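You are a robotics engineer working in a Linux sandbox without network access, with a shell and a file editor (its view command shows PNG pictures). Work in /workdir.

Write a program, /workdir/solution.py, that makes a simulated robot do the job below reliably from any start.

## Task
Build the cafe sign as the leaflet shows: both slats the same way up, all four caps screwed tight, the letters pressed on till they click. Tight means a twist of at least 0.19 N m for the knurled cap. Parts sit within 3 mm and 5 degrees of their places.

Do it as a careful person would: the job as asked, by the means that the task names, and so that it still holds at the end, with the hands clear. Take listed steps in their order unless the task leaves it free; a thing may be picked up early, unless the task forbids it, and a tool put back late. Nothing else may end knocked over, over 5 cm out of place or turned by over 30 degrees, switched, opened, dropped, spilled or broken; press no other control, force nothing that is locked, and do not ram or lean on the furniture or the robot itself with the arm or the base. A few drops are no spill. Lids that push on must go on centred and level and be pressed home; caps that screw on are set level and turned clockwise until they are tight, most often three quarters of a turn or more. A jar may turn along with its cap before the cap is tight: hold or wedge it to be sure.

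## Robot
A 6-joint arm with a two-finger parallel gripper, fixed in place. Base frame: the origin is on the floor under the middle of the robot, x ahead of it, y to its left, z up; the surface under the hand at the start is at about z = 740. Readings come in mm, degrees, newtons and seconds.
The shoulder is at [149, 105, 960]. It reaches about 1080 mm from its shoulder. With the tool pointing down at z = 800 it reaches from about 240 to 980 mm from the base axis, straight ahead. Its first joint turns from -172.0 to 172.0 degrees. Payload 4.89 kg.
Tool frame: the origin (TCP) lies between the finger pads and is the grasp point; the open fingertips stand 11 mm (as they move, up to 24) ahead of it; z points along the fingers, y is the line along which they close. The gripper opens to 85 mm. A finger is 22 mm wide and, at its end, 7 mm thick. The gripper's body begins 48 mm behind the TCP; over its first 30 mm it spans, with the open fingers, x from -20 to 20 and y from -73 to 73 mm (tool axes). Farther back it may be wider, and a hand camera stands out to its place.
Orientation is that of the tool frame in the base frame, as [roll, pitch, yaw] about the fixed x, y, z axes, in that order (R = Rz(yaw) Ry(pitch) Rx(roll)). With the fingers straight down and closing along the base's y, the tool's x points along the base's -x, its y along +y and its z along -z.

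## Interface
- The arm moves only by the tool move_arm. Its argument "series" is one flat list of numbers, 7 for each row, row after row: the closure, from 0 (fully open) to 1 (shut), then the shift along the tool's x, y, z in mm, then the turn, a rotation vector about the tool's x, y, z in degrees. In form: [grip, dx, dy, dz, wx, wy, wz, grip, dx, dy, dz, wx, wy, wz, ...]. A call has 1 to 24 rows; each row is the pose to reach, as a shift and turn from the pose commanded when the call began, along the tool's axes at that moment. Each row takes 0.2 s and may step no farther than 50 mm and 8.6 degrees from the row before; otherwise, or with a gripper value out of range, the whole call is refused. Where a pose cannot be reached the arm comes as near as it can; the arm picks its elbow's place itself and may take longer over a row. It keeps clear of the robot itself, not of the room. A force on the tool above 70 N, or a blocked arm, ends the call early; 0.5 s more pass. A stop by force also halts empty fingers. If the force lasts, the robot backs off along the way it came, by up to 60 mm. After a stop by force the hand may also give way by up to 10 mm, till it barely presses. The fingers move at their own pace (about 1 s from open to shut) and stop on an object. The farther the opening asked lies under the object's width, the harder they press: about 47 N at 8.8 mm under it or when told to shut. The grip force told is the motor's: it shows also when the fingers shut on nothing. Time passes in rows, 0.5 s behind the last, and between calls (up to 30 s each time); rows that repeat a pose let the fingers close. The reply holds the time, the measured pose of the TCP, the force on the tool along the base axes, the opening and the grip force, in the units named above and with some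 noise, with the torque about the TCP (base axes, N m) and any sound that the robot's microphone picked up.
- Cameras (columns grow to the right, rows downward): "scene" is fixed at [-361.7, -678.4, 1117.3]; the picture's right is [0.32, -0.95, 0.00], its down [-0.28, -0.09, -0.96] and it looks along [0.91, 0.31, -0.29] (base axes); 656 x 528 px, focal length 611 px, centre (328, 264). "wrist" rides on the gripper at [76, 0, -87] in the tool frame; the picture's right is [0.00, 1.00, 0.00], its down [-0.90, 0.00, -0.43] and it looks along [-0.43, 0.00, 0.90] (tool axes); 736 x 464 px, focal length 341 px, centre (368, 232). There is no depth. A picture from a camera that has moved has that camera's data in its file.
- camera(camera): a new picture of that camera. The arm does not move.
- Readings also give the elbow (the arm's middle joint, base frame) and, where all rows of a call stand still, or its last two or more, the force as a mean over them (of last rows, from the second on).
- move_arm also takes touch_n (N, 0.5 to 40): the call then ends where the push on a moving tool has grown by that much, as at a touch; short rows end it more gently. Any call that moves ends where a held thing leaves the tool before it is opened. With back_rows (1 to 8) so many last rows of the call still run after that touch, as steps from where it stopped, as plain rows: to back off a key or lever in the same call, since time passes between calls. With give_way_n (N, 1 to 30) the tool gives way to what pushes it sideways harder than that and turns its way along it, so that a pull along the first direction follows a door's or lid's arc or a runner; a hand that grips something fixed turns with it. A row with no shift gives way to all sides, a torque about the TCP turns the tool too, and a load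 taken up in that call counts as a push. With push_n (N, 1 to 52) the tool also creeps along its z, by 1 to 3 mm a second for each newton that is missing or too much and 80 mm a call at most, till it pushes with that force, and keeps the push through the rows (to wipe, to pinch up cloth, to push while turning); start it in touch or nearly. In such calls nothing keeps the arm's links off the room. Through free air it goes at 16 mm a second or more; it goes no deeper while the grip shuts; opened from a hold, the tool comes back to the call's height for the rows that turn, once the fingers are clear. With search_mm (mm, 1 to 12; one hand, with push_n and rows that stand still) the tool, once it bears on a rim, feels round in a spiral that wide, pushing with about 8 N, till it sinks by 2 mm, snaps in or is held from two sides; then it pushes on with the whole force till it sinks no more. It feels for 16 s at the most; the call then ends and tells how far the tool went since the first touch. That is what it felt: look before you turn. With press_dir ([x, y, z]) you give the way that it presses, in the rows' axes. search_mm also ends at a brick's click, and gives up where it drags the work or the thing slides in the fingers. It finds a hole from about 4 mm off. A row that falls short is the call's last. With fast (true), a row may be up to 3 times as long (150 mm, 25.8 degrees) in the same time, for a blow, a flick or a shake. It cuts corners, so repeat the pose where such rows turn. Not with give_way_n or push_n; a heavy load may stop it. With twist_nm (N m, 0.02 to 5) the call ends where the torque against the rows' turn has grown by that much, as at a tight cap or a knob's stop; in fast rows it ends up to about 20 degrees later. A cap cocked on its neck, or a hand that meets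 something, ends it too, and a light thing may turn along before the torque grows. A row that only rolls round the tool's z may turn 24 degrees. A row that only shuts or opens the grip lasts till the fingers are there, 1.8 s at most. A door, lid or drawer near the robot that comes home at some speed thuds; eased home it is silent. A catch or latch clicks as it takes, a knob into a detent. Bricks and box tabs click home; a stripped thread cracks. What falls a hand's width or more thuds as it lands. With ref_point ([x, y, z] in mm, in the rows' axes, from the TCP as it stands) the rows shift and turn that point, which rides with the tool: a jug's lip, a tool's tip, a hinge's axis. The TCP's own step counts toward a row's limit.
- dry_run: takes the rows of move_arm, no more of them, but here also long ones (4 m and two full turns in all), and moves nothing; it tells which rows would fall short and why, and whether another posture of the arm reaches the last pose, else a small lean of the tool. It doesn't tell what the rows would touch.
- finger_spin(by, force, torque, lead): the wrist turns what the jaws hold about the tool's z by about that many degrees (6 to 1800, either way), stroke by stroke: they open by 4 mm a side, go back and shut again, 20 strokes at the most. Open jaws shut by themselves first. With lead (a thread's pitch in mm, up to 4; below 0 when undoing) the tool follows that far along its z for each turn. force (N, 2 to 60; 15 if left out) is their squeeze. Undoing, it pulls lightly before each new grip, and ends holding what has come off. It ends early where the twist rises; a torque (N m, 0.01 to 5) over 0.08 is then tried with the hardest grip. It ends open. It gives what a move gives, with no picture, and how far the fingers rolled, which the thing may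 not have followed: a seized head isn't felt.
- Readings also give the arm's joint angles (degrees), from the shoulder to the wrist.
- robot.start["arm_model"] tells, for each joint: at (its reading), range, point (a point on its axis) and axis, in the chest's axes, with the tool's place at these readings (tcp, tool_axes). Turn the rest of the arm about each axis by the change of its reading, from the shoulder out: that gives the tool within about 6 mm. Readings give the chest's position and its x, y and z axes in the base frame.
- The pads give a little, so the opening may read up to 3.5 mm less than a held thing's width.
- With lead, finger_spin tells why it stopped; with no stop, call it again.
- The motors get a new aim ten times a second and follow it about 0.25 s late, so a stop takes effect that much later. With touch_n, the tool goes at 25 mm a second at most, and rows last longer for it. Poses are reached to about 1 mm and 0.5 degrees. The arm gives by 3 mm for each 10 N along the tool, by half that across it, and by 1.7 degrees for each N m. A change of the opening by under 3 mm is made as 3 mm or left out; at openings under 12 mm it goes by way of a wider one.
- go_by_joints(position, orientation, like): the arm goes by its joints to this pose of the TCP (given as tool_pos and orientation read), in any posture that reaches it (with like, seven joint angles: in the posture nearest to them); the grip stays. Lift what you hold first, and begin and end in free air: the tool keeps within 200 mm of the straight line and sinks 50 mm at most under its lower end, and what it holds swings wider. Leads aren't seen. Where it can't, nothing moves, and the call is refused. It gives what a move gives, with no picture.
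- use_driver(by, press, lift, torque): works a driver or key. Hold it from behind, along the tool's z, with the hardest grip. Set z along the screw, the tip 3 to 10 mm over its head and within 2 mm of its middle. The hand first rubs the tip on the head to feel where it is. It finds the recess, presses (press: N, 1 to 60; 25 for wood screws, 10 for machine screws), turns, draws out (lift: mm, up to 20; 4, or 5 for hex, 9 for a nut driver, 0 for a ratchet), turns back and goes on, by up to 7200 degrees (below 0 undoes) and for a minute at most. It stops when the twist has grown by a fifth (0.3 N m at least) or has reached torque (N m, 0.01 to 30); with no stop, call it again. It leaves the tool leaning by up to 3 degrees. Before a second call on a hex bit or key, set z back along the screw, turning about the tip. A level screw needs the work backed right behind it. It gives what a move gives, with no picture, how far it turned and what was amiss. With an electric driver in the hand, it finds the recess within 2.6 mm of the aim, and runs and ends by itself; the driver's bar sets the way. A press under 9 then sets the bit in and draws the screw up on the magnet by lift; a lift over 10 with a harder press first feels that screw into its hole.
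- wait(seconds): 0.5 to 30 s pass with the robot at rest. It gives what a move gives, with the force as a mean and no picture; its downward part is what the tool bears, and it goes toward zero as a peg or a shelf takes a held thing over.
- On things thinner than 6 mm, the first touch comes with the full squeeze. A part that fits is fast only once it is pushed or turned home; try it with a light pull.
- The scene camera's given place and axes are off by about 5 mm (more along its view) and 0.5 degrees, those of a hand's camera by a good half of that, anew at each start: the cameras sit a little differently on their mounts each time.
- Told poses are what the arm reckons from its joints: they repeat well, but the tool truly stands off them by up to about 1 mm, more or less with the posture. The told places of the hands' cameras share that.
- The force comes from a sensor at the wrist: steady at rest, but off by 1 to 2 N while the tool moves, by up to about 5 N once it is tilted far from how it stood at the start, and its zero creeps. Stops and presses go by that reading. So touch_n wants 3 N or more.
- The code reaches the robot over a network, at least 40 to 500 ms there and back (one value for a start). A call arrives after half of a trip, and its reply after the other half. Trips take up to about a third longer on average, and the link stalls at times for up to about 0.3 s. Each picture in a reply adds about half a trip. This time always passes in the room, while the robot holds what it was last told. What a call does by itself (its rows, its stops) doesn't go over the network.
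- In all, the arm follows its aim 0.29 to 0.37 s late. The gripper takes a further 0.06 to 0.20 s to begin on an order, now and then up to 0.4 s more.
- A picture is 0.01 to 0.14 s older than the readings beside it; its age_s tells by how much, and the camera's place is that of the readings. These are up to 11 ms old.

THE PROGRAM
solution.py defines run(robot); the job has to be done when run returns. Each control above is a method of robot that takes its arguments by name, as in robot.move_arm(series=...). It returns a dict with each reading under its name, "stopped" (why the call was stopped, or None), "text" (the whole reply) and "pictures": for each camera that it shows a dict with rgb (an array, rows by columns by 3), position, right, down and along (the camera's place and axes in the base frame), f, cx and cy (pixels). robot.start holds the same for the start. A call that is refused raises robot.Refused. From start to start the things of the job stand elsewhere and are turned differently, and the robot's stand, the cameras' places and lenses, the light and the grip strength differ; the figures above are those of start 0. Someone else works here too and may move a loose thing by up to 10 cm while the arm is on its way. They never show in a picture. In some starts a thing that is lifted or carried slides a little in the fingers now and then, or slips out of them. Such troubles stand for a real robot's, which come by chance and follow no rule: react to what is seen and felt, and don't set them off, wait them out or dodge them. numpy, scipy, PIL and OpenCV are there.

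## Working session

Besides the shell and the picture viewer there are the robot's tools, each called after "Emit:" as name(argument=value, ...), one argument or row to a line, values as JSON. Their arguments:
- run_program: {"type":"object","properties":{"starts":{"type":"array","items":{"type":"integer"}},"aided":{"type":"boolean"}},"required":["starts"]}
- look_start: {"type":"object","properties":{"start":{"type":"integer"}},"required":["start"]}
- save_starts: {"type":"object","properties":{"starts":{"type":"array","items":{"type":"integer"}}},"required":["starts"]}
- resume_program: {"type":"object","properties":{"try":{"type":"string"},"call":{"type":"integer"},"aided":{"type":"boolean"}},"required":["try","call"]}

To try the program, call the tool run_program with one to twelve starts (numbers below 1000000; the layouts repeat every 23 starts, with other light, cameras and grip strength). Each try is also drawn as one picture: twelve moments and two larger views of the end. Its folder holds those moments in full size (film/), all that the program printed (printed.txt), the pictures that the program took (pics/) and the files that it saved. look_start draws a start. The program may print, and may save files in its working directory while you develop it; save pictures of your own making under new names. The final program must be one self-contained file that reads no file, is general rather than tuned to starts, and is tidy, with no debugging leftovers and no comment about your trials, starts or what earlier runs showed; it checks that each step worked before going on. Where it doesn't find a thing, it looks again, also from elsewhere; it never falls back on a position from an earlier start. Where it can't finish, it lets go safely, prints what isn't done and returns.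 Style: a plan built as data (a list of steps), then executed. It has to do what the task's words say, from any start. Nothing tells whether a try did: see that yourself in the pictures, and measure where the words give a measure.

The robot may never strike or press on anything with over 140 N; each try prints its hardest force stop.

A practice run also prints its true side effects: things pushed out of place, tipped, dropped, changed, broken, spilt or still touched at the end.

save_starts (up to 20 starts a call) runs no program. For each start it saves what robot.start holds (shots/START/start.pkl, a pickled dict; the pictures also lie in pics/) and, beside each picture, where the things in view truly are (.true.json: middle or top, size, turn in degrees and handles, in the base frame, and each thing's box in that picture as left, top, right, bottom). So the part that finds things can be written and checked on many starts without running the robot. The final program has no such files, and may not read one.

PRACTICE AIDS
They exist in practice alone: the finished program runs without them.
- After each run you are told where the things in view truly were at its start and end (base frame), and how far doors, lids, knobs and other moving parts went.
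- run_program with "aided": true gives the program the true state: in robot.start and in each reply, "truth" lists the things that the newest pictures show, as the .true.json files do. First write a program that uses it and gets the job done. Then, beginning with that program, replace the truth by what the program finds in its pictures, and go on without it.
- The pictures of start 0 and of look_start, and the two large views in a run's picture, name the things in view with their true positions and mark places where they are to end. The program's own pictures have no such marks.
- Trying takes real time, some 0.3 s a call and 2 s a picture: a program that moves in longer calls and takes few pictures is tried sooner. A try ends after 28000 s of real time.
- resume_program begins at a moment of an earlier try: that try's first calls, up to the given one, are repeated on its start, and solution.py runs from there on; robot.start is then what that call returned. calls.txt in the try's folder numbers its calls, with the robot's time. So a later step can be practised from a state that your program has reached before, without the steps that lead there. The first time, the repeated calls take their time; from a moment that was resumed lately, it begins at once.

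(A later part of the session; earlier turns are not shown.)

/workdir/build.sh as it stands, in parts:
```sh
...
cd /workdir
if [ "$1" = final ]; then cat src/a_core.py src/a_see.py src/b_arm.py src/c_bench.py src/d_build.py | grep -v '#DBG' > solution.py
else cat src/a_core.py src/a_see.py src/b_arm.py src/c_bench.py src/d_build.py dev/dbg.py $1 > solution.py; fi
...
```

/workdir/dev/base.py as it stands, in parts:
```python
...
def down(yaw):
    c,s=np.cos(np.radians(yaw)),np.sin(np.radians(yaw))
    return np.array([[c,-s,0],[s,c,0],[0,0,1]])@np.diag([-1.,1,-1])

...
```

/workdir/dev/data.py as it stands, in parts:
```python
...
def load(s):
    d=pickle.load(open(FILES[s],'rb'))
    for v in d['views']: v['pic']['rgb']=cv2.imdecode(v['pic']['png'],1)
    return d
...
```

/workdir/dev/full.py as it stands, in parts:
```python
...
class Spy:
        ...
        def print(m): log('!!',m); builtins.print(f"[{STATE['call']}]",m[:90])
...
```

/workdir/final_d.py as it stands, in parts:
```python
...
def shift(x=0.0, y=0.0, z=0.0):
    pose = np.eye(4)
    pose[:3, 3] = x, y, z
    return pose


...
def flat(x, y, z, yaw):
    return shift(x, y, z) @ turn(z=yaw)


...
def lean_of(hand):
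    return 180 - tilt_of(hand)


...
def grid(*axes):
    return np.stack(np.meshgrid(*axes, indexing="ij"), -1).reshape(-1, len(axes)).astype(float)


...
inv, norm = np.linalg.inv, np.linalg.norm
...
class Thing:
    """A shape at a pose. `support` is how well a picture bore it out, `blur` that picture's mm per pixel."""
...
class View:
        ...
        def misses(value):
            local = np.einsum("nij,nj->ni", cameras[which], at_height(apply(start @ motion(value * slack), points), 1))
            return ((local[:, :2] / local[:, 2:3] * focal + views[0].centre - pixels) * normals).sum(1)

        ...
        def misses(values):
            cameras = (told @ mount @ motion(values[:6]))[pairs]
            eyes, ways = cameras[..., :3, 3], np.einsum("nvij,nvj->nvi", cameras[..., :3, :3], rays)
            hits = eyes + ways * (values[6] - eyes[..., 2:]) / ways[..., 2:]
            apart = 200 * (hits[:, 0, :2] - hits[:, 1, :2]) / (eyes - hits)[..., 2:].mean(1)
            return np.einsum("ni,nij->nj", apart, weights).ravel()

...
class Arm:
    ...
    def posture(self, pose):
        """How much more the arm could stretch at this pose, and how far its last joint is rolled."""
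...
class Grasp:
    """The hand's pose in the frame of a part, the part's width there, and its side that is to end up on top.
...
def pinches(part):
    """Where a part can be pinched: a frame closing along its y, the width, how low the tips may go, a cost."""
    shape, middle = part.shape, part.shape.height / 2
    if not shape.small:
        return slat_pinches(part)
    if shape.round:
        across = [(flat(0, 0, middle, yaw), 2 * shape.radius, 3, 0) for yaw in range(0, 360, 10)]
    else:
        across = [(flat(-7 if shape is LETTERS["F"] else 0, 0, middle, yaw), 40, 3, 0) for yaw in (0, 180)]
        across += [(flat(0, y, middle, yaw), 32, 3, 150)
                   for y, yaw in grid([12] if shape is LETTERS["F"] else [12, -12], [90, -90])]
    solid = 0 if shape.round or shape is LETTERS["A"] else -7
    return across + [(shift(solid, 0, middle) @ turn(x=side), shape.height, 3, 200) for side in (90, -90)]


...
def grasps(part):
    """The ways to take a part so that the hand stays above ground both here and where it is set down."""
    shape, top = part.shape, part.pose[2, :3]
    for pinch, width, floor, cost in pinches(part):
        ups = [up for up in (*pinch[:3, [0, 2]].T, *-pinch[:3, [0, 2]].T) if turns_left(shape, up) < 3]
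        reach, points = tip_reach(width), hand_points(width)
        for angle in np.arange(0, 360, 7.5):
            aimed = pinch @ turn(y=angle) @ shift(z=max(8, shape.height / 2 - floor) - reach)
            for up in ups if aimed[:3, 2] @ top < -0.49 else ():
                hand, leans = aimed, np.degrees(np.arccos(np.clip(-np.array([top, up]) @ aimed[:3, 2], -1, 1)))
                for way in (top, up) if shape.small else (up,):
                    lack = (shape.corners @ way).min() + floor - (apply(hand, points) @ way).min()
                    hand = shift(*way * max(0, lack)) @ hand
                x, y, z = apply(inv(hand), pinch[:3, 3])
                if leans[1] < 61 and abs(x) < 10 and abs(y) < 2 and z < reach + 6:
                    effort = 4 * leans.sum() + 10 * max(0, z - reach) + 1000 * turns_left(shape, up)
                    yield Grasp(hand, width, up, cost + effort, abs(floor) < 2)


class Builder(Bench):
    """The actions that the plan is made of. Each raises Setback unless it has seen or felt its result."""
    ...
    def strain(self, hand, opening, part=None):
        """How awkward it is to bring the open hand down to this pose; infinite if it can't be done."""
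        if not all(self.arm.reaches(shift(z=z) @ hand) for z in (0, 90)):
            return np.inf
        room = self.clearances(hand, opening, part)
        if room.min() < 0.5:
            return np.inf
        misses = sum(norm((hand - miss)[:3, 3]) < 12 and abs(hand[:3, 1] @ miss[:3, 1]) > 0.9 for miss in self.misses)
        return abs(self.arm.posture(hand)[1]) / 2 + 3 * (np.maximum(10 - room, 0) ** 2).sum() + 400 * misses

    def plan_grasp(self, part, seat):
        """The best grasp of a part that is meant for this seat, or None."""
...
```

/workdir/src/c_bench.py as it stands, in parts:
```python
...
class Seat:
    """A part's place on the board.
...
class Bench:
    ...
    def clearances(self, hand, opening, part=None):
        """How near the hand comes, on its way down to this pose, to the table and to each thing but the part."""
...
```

```bash
cd /workdir && cat build.sh && diff -r src src_051 && python3 - <<'E'
import re
p='src/d_build.py'
s=open(p).read()
old="""        across = [(flat(0, 0, middle, yaw), 2 * shape.radius, 3, 0) for yaw in range(0, 360, 10)]
"""
new="""        across = [(flat(0, 0, middle, yaw) @ shift(x), 2 * shape.radius, 3, 20 * abs(x))
                  for x, yaw in grid([0, -4, 4], range(0, 360, 10))]
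"""
assert s.count(old)==1
s=s.replace(old,new)
old="""        return abs(self.arm.posture(hand)[1]) / 2 + 3 * (np.maximum(10 - room, 0) ** 2).sum() + 400 * misses
"""
new="""        crowding = 3 * (np.maximum(10 - room, 0) ** 2).sum()
        return abs(self.arm.posture(hand)[1]) / 2 + crowding + (400 + 2 * crowding) * misses
"""
assert s.count(old)==1
s=s.replace(old,new)
open(p,'w').write(s)
E
grep -n "^def grid" -A4 final_d.py; sed -n 969,979p final_d.py; sed -n 1482,1664p final_d.py; ls shots | tr '\n' ' '
```

```text
#!/bin/bash
# build.sh [final]
cd /workdir
if [ "$1" = final ]; then cat src/a_core.py src/a_see.py src/b_arm.py src/c_bench.py src/d_build.py | grep -v '#DBG' > solution.py
else cat src/a_core.py src/a_see.py src/b_arm.py src/c_bench.py src/d_build.py dev/dbg.py $1 > solution.py; fi
cat src/a_core.py src/a_see.py src/b_arm.py src/c_bench.py src/d_build.py dev/dbg.py > dev/full.py
python3 -c "exec(open('solution.py').read()); make_plan()" && wc -l solution.py
91:def grid(*axes):
92-    return np.stack(np.meshgrid(*axes, indexing="ij"), -1).reshape(-1, len(axes)).astype(float)
93-
94-
95-def spread(span, step):
class Bench:
    """Looks at the bench and keeps track of what lies where."""

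    def __init__(self, robot):
        self.robot, self.arm = robot, Arm(robot)
        told = View(robot.start["pictures"]["wrist"]).told
        self.camera, self.gain = shift(*CAMERA_IN_TOOL @ self.arm.pose[:3, :3].T @ told[:3, :3]), 1.0
        self.board = self.table = self.held = None
        self.loose, self.fitted, self.leaflet, self.racks = [], [], [], []
        self.surveys, self.poor_spots, self.tumbled, self.homes = 0, [], set(), {}

    def free_place(self, seat):
        """A pose on the table for the held part, clear of all else, from which it is easy to take it again."""
        arm, shape = self.arm, self.held.shape
        stance = upturn(self.grasp.up) @ shift(z=-shape.height / 2)
        stance = shift(z=-apply(stance, shape.corners)[:, 2].min()) @ stance
        spots, turns = self.table_spots(430, 830), max(1, turns_left(shape, self.grasp.up))
        room = np.min([thing.distance(spots) for thing in self.obstacles()], 0)
        for spot in spots[np.argsort(norm(spots - arm.pose[:3, 3], axis=1) - 20 * np.minimum(room, 70))[:120:4]]:
            choices = []
            for yaw in range(0, 360, 30):
                part = Thing(shape, flat(*spot, yaw) @ stance)
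                strain = self.strain(part.pose @ self.grasp.hand, self.grasp.opening)
                if strain < 150 and (grasp := self.plan_grasp(part, seat)) and turns_left(shape, grasp.up) < turns:
                    choices.append((strain + grasp.cost, part.pose))
            if choices:
                return min(choices, key=lambda choice: choice[0])[1]
        return self.taken_from

    def rack_place(self):
        """Where the held slat lay at first, whichever way round takes the least turning."""
        home = self.homes[self.held.shape]
        places = [place for place in (home, home @ turn(z=180)) if self.arm.reaches(place @ inv(self.held.pose))]
        return max(places, key=lambda place: place[:3, 0] @ self.in_hand()[0].pose[:3, 0], default=self.taken_from)

    def set_down(self, seat):
        """Puts a small part on a free spot within easy reach, and a slat back on the rack."""
        arm, held = self.arm, self.held
        place = self.free_place(seat) if held.shape.small else self.rack_place()
        self.carry(shift(z=16) @ place @ inv(held.pose))
        arm.slide(-19 * UP, 2, touch_n=4)
        self.let_go()
        self.loose.append(Thing(held.shape, place, 1.0, 1.0))

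    def carry(self, hand):
        """Takes the held part to where the hand has this pose. A slat is turned well clear of the leaflet."""
        arm, stops = self.arm, [hand]
        if not self.held.shape.small and norm(twist_of(inv(arm.pose) @ hand)[3:]) > 15:
            bearing, distance = arm.polar(self.board[:3, 3])
            place = arm.at_polar(bearing, min(distance, max(600, distance - 90)), CRUISE)
            stops = [shift(*place - pose[:3, 3]) @ pose for pose in (arm.pose, hand)] + stops
        self.travel(*stops)

    def fetch(self, seat):
        """Takes a part for the seat. One that can't go there as it lies is first put down better."""
        self.seat = seat
        for _ in range(7):
            if seat.shape in self.tumbled:
                self.view_board()
            part, grasp = self.approach(seat)
            self.pick_up(part, grasp)
            if grasp.direct:
                return
            self.set_down(seat)
        raise Setback(f"the {seat.shape.name} can't be held the way that its seat needs")

    def track_held(self, view):
        """Corrects the held part's pose in the hand, since it may have slid."""
        arm, held, shape = self.arm, self.held, self.held.shape
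        if not self.grips(self.grasp.width):
            raise Setback(f"the {shape.name} is no longer in the fingers")
        poses = [shift(z=-drop) @ arm.pose @ held.pose for drop in range(-2, 15, 2)]
        slack = (0.1, 0.1, 3, 0, 0, 1) if shape.small else (1, 1, 3, 1, 3, 1)
        sunk = best(fit([view], shape, pose, slack) for pose in poses)
        turned = best(fit([view], shape, pose, (0.1, 0.1, 3, 6, 6, 3), reaches=WIDE) for pose in poses)
        seen = turned if turned.support > sunk.support + 0.2 else sunk
        if seen.support < 0.5 * held.support:
            raise Setback(f"the {shape.name} has turned in the fingers")
        held.pose = inv(arm.pose) @ seen.pose

    def track_both(self, view):
        """Follows the held part and tells whether the board is still there. A slat hides most of the board."""
        self.track_held(view)
        if self.held.shape.small:
            return self.track_board(view)
        before = self.board
        there = self.track_board(view, (0, 3, 0, 0, 0, 1)) and norm(twist_of(inv(before) @ self.board)) < 3
        self.board = before
        return there

    def over_stud(self, seat):
        """A heading for the hand over a stud from which the camera sees both edges of that corner."""
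        outward = np.degrees(np.arctan2(np.sign(seat.y), np.sign(seat.x)))
        hands = {aside: seat.on(self.board, 25) @ turn(z=outward + 180 + aside) @ HAND_DOWN for aside in spread(90, 45)}
        return hands[min(hands, key=lambda aside: abs(self.arm.posture(hands[aside])[1]) + 0.7 * abs(aside))]

    def line_up(self, seat, nudge):
        """Holds the part just above the tips of its studs or pins, as the camera sees both."""
        arm, shape, spin = self.arm, seat.shape, np.eye(4)
        for _ in range(3):
            if shape.round:
                spin = turn(z=yaw_of(inv(self.board) @ self.over_stud(seat) @ self.held.pose))
            hover = seat.on(self.board, seat.perch + 14) @ spin @ inv(self.held.pose)
            if not arm.reaches(hover, 3):
                raise Setback(f"the seat of the {shape.name} is out of reach")
            self.carry(hover)
            view = self.look()
            if self.track_both(view):
                break
            if not shape.small:
                raise Setback("the board has been moved")
            self.view_board()
        else:
            raise Setback("the board keeps moving")
        board = self.board
        if shape.tone is ORANGE:
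            covers = [thing for thing in self.on_board() if thing.shape.small] + self.in_hand()
            slat = fit([view], WHITE_SLAT, WHITE_SEAT.on(board), (3, 3, 0.3, 0, 0, 1), covers)
            board = slat.pose @ inv(WHITE_SEAT.on(np.eye(4))) if slat.support > 0.5 else board
        hand = seat.on(board, seat.perch + 4) @ flat(*nudge) @ spin @ inv(self.held.pose)
        arm.settle(hand, 0.35, 0.7 if shape.small else 0.2)

    def offset(self, seat):
        """How far the held part is from its seat, along the board's axes."""
        return (inv(seat.on(self.board)) @ self.arm.pose @ self.held.pose)[:3, 3]

    def is_down(self, seat):
        return -5 < self.offset(seat)[2] < min(seat.rest + 3, (seat.rest + seat.perch) / 2)

    def lower(self, seat):
        """Lowers the held part till it bears. A slat may graze its studs, so it goes on for as long as it sinks."""
        while not self.is_down(seat):
            gap = self.offset(seat)[2]
            self.arm.slide((seat.rest - 2.5 - gap) * UP, 1.8, touch_n=4)
            if seat.shape.small or self.offset(seat)[2] > gap - 1:
                break

    def insert(self, seat):
        """Lowers the held part on to its seat, feeling for the studs or pins if it lands on them."""
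        arm = self.arm
        for nudge in ((0, 0, 0, 0), (0.8, 0, 0, 0), (-0.8, 0, 0, 0), (0, 0.6, 0, 0.3), (0, -0.6, 0, -0.3)):
            self.line_up(seat, nudge)
            self.lower(seat)
            for searched in (False, True):
                there = self.track_both(self.look())
                astray = norm(self.offset(seat)[:2]) > 6 or not (there or any(nudge))
                if astray and (seat.shape.small or not searched):
                    break
                if self.is_down(seat):
                    return
                if not searched:
                    arm.follow([arm.pose] * 2, push_n=6, search_mm=2.5)
        raise Setback(f"the {seat.shape.name} does not go down on to its seat")

    def push_till_click(self, forces):
        for force in forces:
            if "snap" not in self.arm.sounds:
                self.arm.follow([self.arm.pose] * 5, push_n=force)
        self.arm.follow([self.arm.pose] * 3, push_n=2)
        return "snap" in self.arm.sounds

    def mount(self, seat):
        """Brings a part to its seat and makes sure that it stays there."""
        if seat not in self.fitted:
            self.draw_board_near()
            self.fetch(seat)
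            self.arm.sounds = ""
            self.insert(seat)
            if seat.shape.tone is ORANGE:
                self.push_till_click((18, 32))
            self.let_go()
            self.fitted.append(seat)
        if not self.sits(self.view_board(), seat, seat.rest * (seat.shape is CAP)):
            self.fitted.remove(seat)
            self.tumbled.add(seat.shape)
            self.look_round(seat.shape, seat.on(self.board)[:3, 3])
            raise Setback(f"the {seat.shape.name} is not seen in its place")

    def hand_over(self, hand):
        """Brings the open hand to a pose over a fitted part, with a last look at the board on the way."""
        relative = inv(self.board) @ hand
        if not self.track_board(self.look(shift(z=8) @ hand)):
            self.view_board()
            raise Setback("the board has been moved")
        self.arm.settle(self.board @ relative, 0.3, 0.6)

    def press_home(self, seat):
        """Presses on a letter with the fingertips, unless it has clicked already."""
        arm = self.arm
        if "snap" in arm.sounds:
            return
        upright = [grasp for grasp in grasps(Thing(seat.shape, np.eye(4))) if grasp.cost < 1]
        hands = [seat.on(self.board, 22) @ grasp.hand for grasp in upright]
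        arm.opening = 24
0 1 10 11 12 13 14 15 16 17 18 19 2 20 21 22 23 24 247 3 4 46 5 6 7 8 9 
```

```bash
cd /workdir && python3 - <<'E'
p='src/d_build.py'
s=open(p).read()
new="""        across = [(flat(0, 0, middle, yaw), 2 * shape.radius, 3, 0) for yaw in range(0, 360, 10)]
"""
old="""        across = [(flat(0, 0, middle, yaw) @ shift(x), 2 * shape.radius, 3, 20 * abs(x))
                  for x, yaw in grid([0, -4, 4], range(0, 360, 10))]
"""
assert s.count(old)==1
s=s.replace(old,new)
old="""                    yield Grasp(hand, width, up, cost + effort, abs(floor) < 2)
"""
new="""                    for aside in (0, -4, 4) if shape.round and part.standing and leans.max() < 1 else (0,):
                        yield Grasp(hand @ shift(aside), width, up, cost + effort + 20 * abs(aside), abs(floor) < 2)
"""
assert s.count(old)==1
s=s.replace(old,new)
old='''    """The ways to take a part so that the hand stays above ground both here and where it is set down."""
'''
new='''    """The ways to take a part so that the hand stays above ground both here and where it is set down.

    A standing round part may be taken off the middle of the pads, which keeps them clear of a close neighbour.
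    """
'''
assert s.count(old)==1
s=s.replace(old,new)
open(p,'w').write(s)
E
cat src/a_core.py src/a_see.py src/b_arm.py src/c_bench.py src/d_build.py | grep -v '#DBG' > cand_e.py
diff final_d.py cand_e.py; awk 'length>120' cand_e.py | wc -l; grep -n "def standing" -A3 cand_e.py
cat > /tmp/offl.py <<'E'
import pickle, sys, types, numpy as np
for f in ('final_d.py','cand_e.py'):
    m=types.ModuleType('m'); sys.modules['m']=m; exec(open(f).read(), m.__dict__)
    class R: start=pickle.load(open('shots/11/start.pkl','rb'))
    b=m.Builder(R); b.board=m.flat(638,615,0,-42.5)
    b.fitted=[m.WHITE_SEAT,m.TEAL_SEAT]
    print(f)
    for shape in (m.CAP,m.SPACER):
        seat=m.Seat(shape,m.STUD_X,-m.STUD_Y,43,9,3.4)
        for gap in (0.3,3,6,12,40):
            part=m.Thing(shape,b.board@m.flat(-83,-84.6-shape.radius-gap,0,12.5)); b.loose=[part]; b.misses=[]
            out=[]
            for k in range(3):
                g=b.plan_grasp(part,seat)
                if not g: out.append(None); break
                h=part.pose@g.hand
                out.append(f"off {np.hypot(*g.hand[:2,3]):.0f} lean {m.lean_of(h):.0f} room {b.clearances(h,g.opening,part).min():.1f} direct {int(g.direct)}")
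                b.misses.append(h)
            print(' ',shape.name,gap,' | '.join(map(str,out)))
E
python3 /tmp/offl.py
```

```text
1312c1312,1315
<     """The ways to take a part so that the hand stays above ground both here and where it is set down."""
---
>     """The ways to take a part so that the hand stays above ground both here and where it is set down.
> 
>     A standing round part may be taken off the middle of the pads, which keeps them clear of a close neighbour.
>     """
1327c1330,1331
<                     yield Grasp(hand, width, up, cost + effort, abs(floor) < 2)
---
>                     for aside in (0, -4, 4) if shape.round and part.standing and leans.max() < 1 else (0,):
>                         yield Grasp(hand @ shift(aside), width, up, cost + effort + 20 * abs(aside), abs(floor) < 2)
1346c1350,1351
<         return abs(self.arm.posture(hand)[1]) / 2 + 3 * (np.maximum(10 - room, 0) ** 2).sum() + 400 * misses
---
>         crowding = 3 * (np.maximum(10 - room, 0) ** 2).sum()
>         return abs(self.arm.posture(hand)[1]) / 2 + crowding + (400 + 2 * crowding) * misses
0
310:    def standing(self):
311-        """Whether it is the right way up on the table itself."""
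312-        return tilt_of(self.pose) < 1 and abs(self.place[2]) < 0.5
313-
final_d.py
  cap 0.3 off 0 lean 0 room 0.7 direct 1 | off 0 lean 0 room 0.7 direct 1 | off 0 lean 0 room 0.7 direct 1
  cap 3 off 0 lean 0 room 3.4 direct 1 | off 0 lean 0 room 3.4 direct 1 | off 0 lean 0 room 3.4 direct 1
  cap 6 off 0 lean 0 room 6.4 direct 1 | off 0 lean 0 room 6.4 direct 1 | off 0 lean 0 room 6.4 direct 1
  cap 12 off 0 lean 0 room 10.4 direct 1 | off 0 lean 0 room 3.3 direct 1 | off 0 lean 0 room 10.4 direct 1
  cap 40 off 0 lean 0 room 19.6 direct 1 | off 0 lean 0 room 19.6 direct 1 | off 0 lean 0 room 17.3 direct 1
  spacer 0.3 off 12 lean 45 room 2.3 direct 0 | off 12 lean 45 room 2.3 direct 0 | off 12 lean 45 room 2.3 direct 0
  spacer 3 off 12 lean 45 room 4.3 direct 0 | off 12 lean 45 room 4.3 direct 0 | off 12 lean 45 room 4.3 direct 0
  spacer 6 off 0 lean 0 room 3.5 direct 1 | off 0 lean 0 room 3.5 direct 1 | off 0 lean 0 room 3.5 direct 1
  spacer 12 off 0 lean 0 room 9.5 direct 1 | off 0 lean 0 room 1.8 direct 1 | off 0 lean 0 room 9.5 direct 1
  spacer 40 off 0 lean 0 room 18.7 direct 1 | off 0 lean 0 room 18.7 direct 1 | off 0 lean 0 room 14.8 direct 1
cand_e.py
  cap 0.3 off 4 lean 0 room 4.7 direct 1 | off 4 lean 0 room 4.7 direct 1 | off 4 lean 0 room 4.7 direct 1
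  cap 3 off 4 lean 0 room 7.4 direct 1 | off 4 lean 0 room 7.4 direct 1 | off 4 lean 0 room 7.4 direct 1
  cap 6 off 0 lean 0 room 6.4 direct 1 | off 4 lean 0 room 10.4 direct 1 | off 4 lean 0 room 1.0 direct 1
  cap 12 off 0 lean 0 room 10.4 direct 1 | off 4 lean 0 room 6.0 direct 1 | off 4 lean 0 room 2.9 direct 1
  cap 40 off 0 lean 0 room 19.6 direct 1 | off 0 lean 0 room 19.6 direct 1 | off 0 lean 0 room 17.3 direct 1
  spacer 0.3 off 4 lean 0 room 1.8 direct 1 | off 4 lean 0 room 1.8 direct 1 | off 4 lean 0 room 1.8 direct 1
  spacer 3 off 4 lean 0 room 4.5 direct 1 | off 4 lean 0 room 4.5 direct 1 | off 4 lean 0 room 4.5 direct 1
  spacer 6 off 4 lean 0 room 7.5 direct 1 | off 4 lean 0 room 7.5 direct 1 | off 4 lean 0 room 7.5 direct 1
  spacer 12 off 0 lean 0 room 9.5 direct 1 | off 4 lean 0 room 2.7 direct 1 | off 4 lean 0 room 2.7 direct 1
  spacer 40 off 0 lean 0 room 18.7 direct 1 | off 0 lean 0 room 18.7 direct 1 | off 0 lean 0 room 14.8 direct 1
```

```bash
cd /workdir && python3 - <<'E'
p='src/d_build.py'
s=open(p).read()
old="""        misses = sum(norm((hand - miss)[:3, 3]) < 12 and abs(hand[:3, 1] @ miss[:3, 1]) > 0.9 for miss in self.misses)
        crowding = 3 * (np.maximum(10 - room, 0) ** 2).sum()
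        return abs(self.arm.posture(hand)[1]) / 2 + crowding + (400 + 2 * crowding) * misses
"""
new="""        misses = [miss for miss in self.misses if norm((hand - miss)[:3, 3]) < 12]
        repeats = sum(abs(hand[:3, 1] @ miss[:3, 1]) > 0.9 for miss in misses)
        crowding = (3 + 6 * len(misses)) * (np.maximum(10 - room, 0) ** 2).sum()
        return abs(self.arm.posture(hand)[1]) / 2 + crowding + 400 * repeats
"""
assert s.count(old)==1
open(p,'w').write(s.replace(old,new))
E
./build.sh final && cp solution.py cand_e.py && diff final_d.py solution.py; awk 'length>120' solution.py | wc -l; python3 /tmp/offl.py | tail -11; md5sum solution.py
```

```text
1866 solution.py
1312c1312,1315
<     """The ways to take a part so that the hand stays above ground both here and where it is set down."""
---
>     """The ways to take a part so that the hand stays above ground both here and where it is set down.
> 
>     A standing round part may be taken off the middle of the pads, which keeps them clear of a close neighbour.
>     """
1327c1330,1331
<                     yield Grasp(hand, width, up, cost + effort, abs(floor) < 2)
---
>                     for aside in (0, -4, 4) if shape.round and part.standing and leans.max() < 1 else (0,):
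>                         yield Grasp(hand @ shift(aside), width, up, cost + effort + 20 * abs(aside), abs(floor) < 2)
1345,1346c1349,1352
<         misses = sum(norm((hand - miss)[:3, 3]) < 12 and abs(hand[:3, 1] @ miss[:3, 1]) > 0.9 for miss in self.misses)
<         return abs(self.arm.posture(hand)[1]) / 2 + 3 * (np.maximum(10 - room, 0) ** 2).sum() + 400 * misses
---
>         misses = [miss for miss in self.misses if norm((hand - miss)[:3, 3]) < 12]
>         repeats = sum(abs(hand[:3, 1] @ miss[:3, 1]) > 0.9 for miss in misses)
>         crowding = (3 + 6 * len(misses)) * (np.maximum(10 - room, 0) ** 2).sum()
>         return abs(self.arm.posture(hand)[1]) / 2 + crowding + 400 * repeats
0
cand_e.py
  cap 0.3 off 4 lean 0 room 4.7 direct 1 | off 4 lean 0 room 4.7 direct 1 | off 4 lean 0 room 4.7 direct 1
  cap 3 off 4 lean 0 room 7.4 direct 1 | off 4 lean 0 room 7.4 direct 1 | off 4 lean 0 room 7.4 direct 1
  cap 6 off 0 lean 0 room 6.4 direct 1 | off 4 lean 0 room 10.4 direct 1 | off 4 lean 0 room 10.4 direct 1
  cap 12 off 0 lean 0 room 10.4 direct 1 | off 4 lean 0 room 6.0 direct 1 | off 0 lean 0 room 10.4 direct 1
  cap 40 off 0 lean 0 room 19.6 direct 1 | off 0 lean 0 room 19.6 direct 1 | off 0 lean 0 room 17.3 direct 1
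  spacer 0.3 off 4 lean 0 room 1.8 direct 1 | off 4 lean 0 room 1.8 direct 1 | off 4 lean 0 room 1.8 direct 1
  spacer 3 off 4 lean 0 room 4.5 direct 1 | off 4 lean 0 room 4.5 direct 1 | off 4 lean 0 room 4.5 direct 1
  spacer 6 off 4 lean 0 room 7.5 direct 1 | off 4 lean 0 room 7.5 direct 1 | off 4 lean 0 room 7.5 direct 1
  spacer 12 off 0 lean 0 room 9.5 direct 1 | off 0 lean 0 room 9.5 direct 1 | off 0 lean 0 room 9.5 direct 1
  spacer 40 off 0 lean 0 room 18.7 direct 1 | off 0 lean 0 room 18.7 direct 1 | off 0 lean 0 room 14.8 direct 1
c8b2f660ee3f348f66928aee40cff47c  solution.py
```

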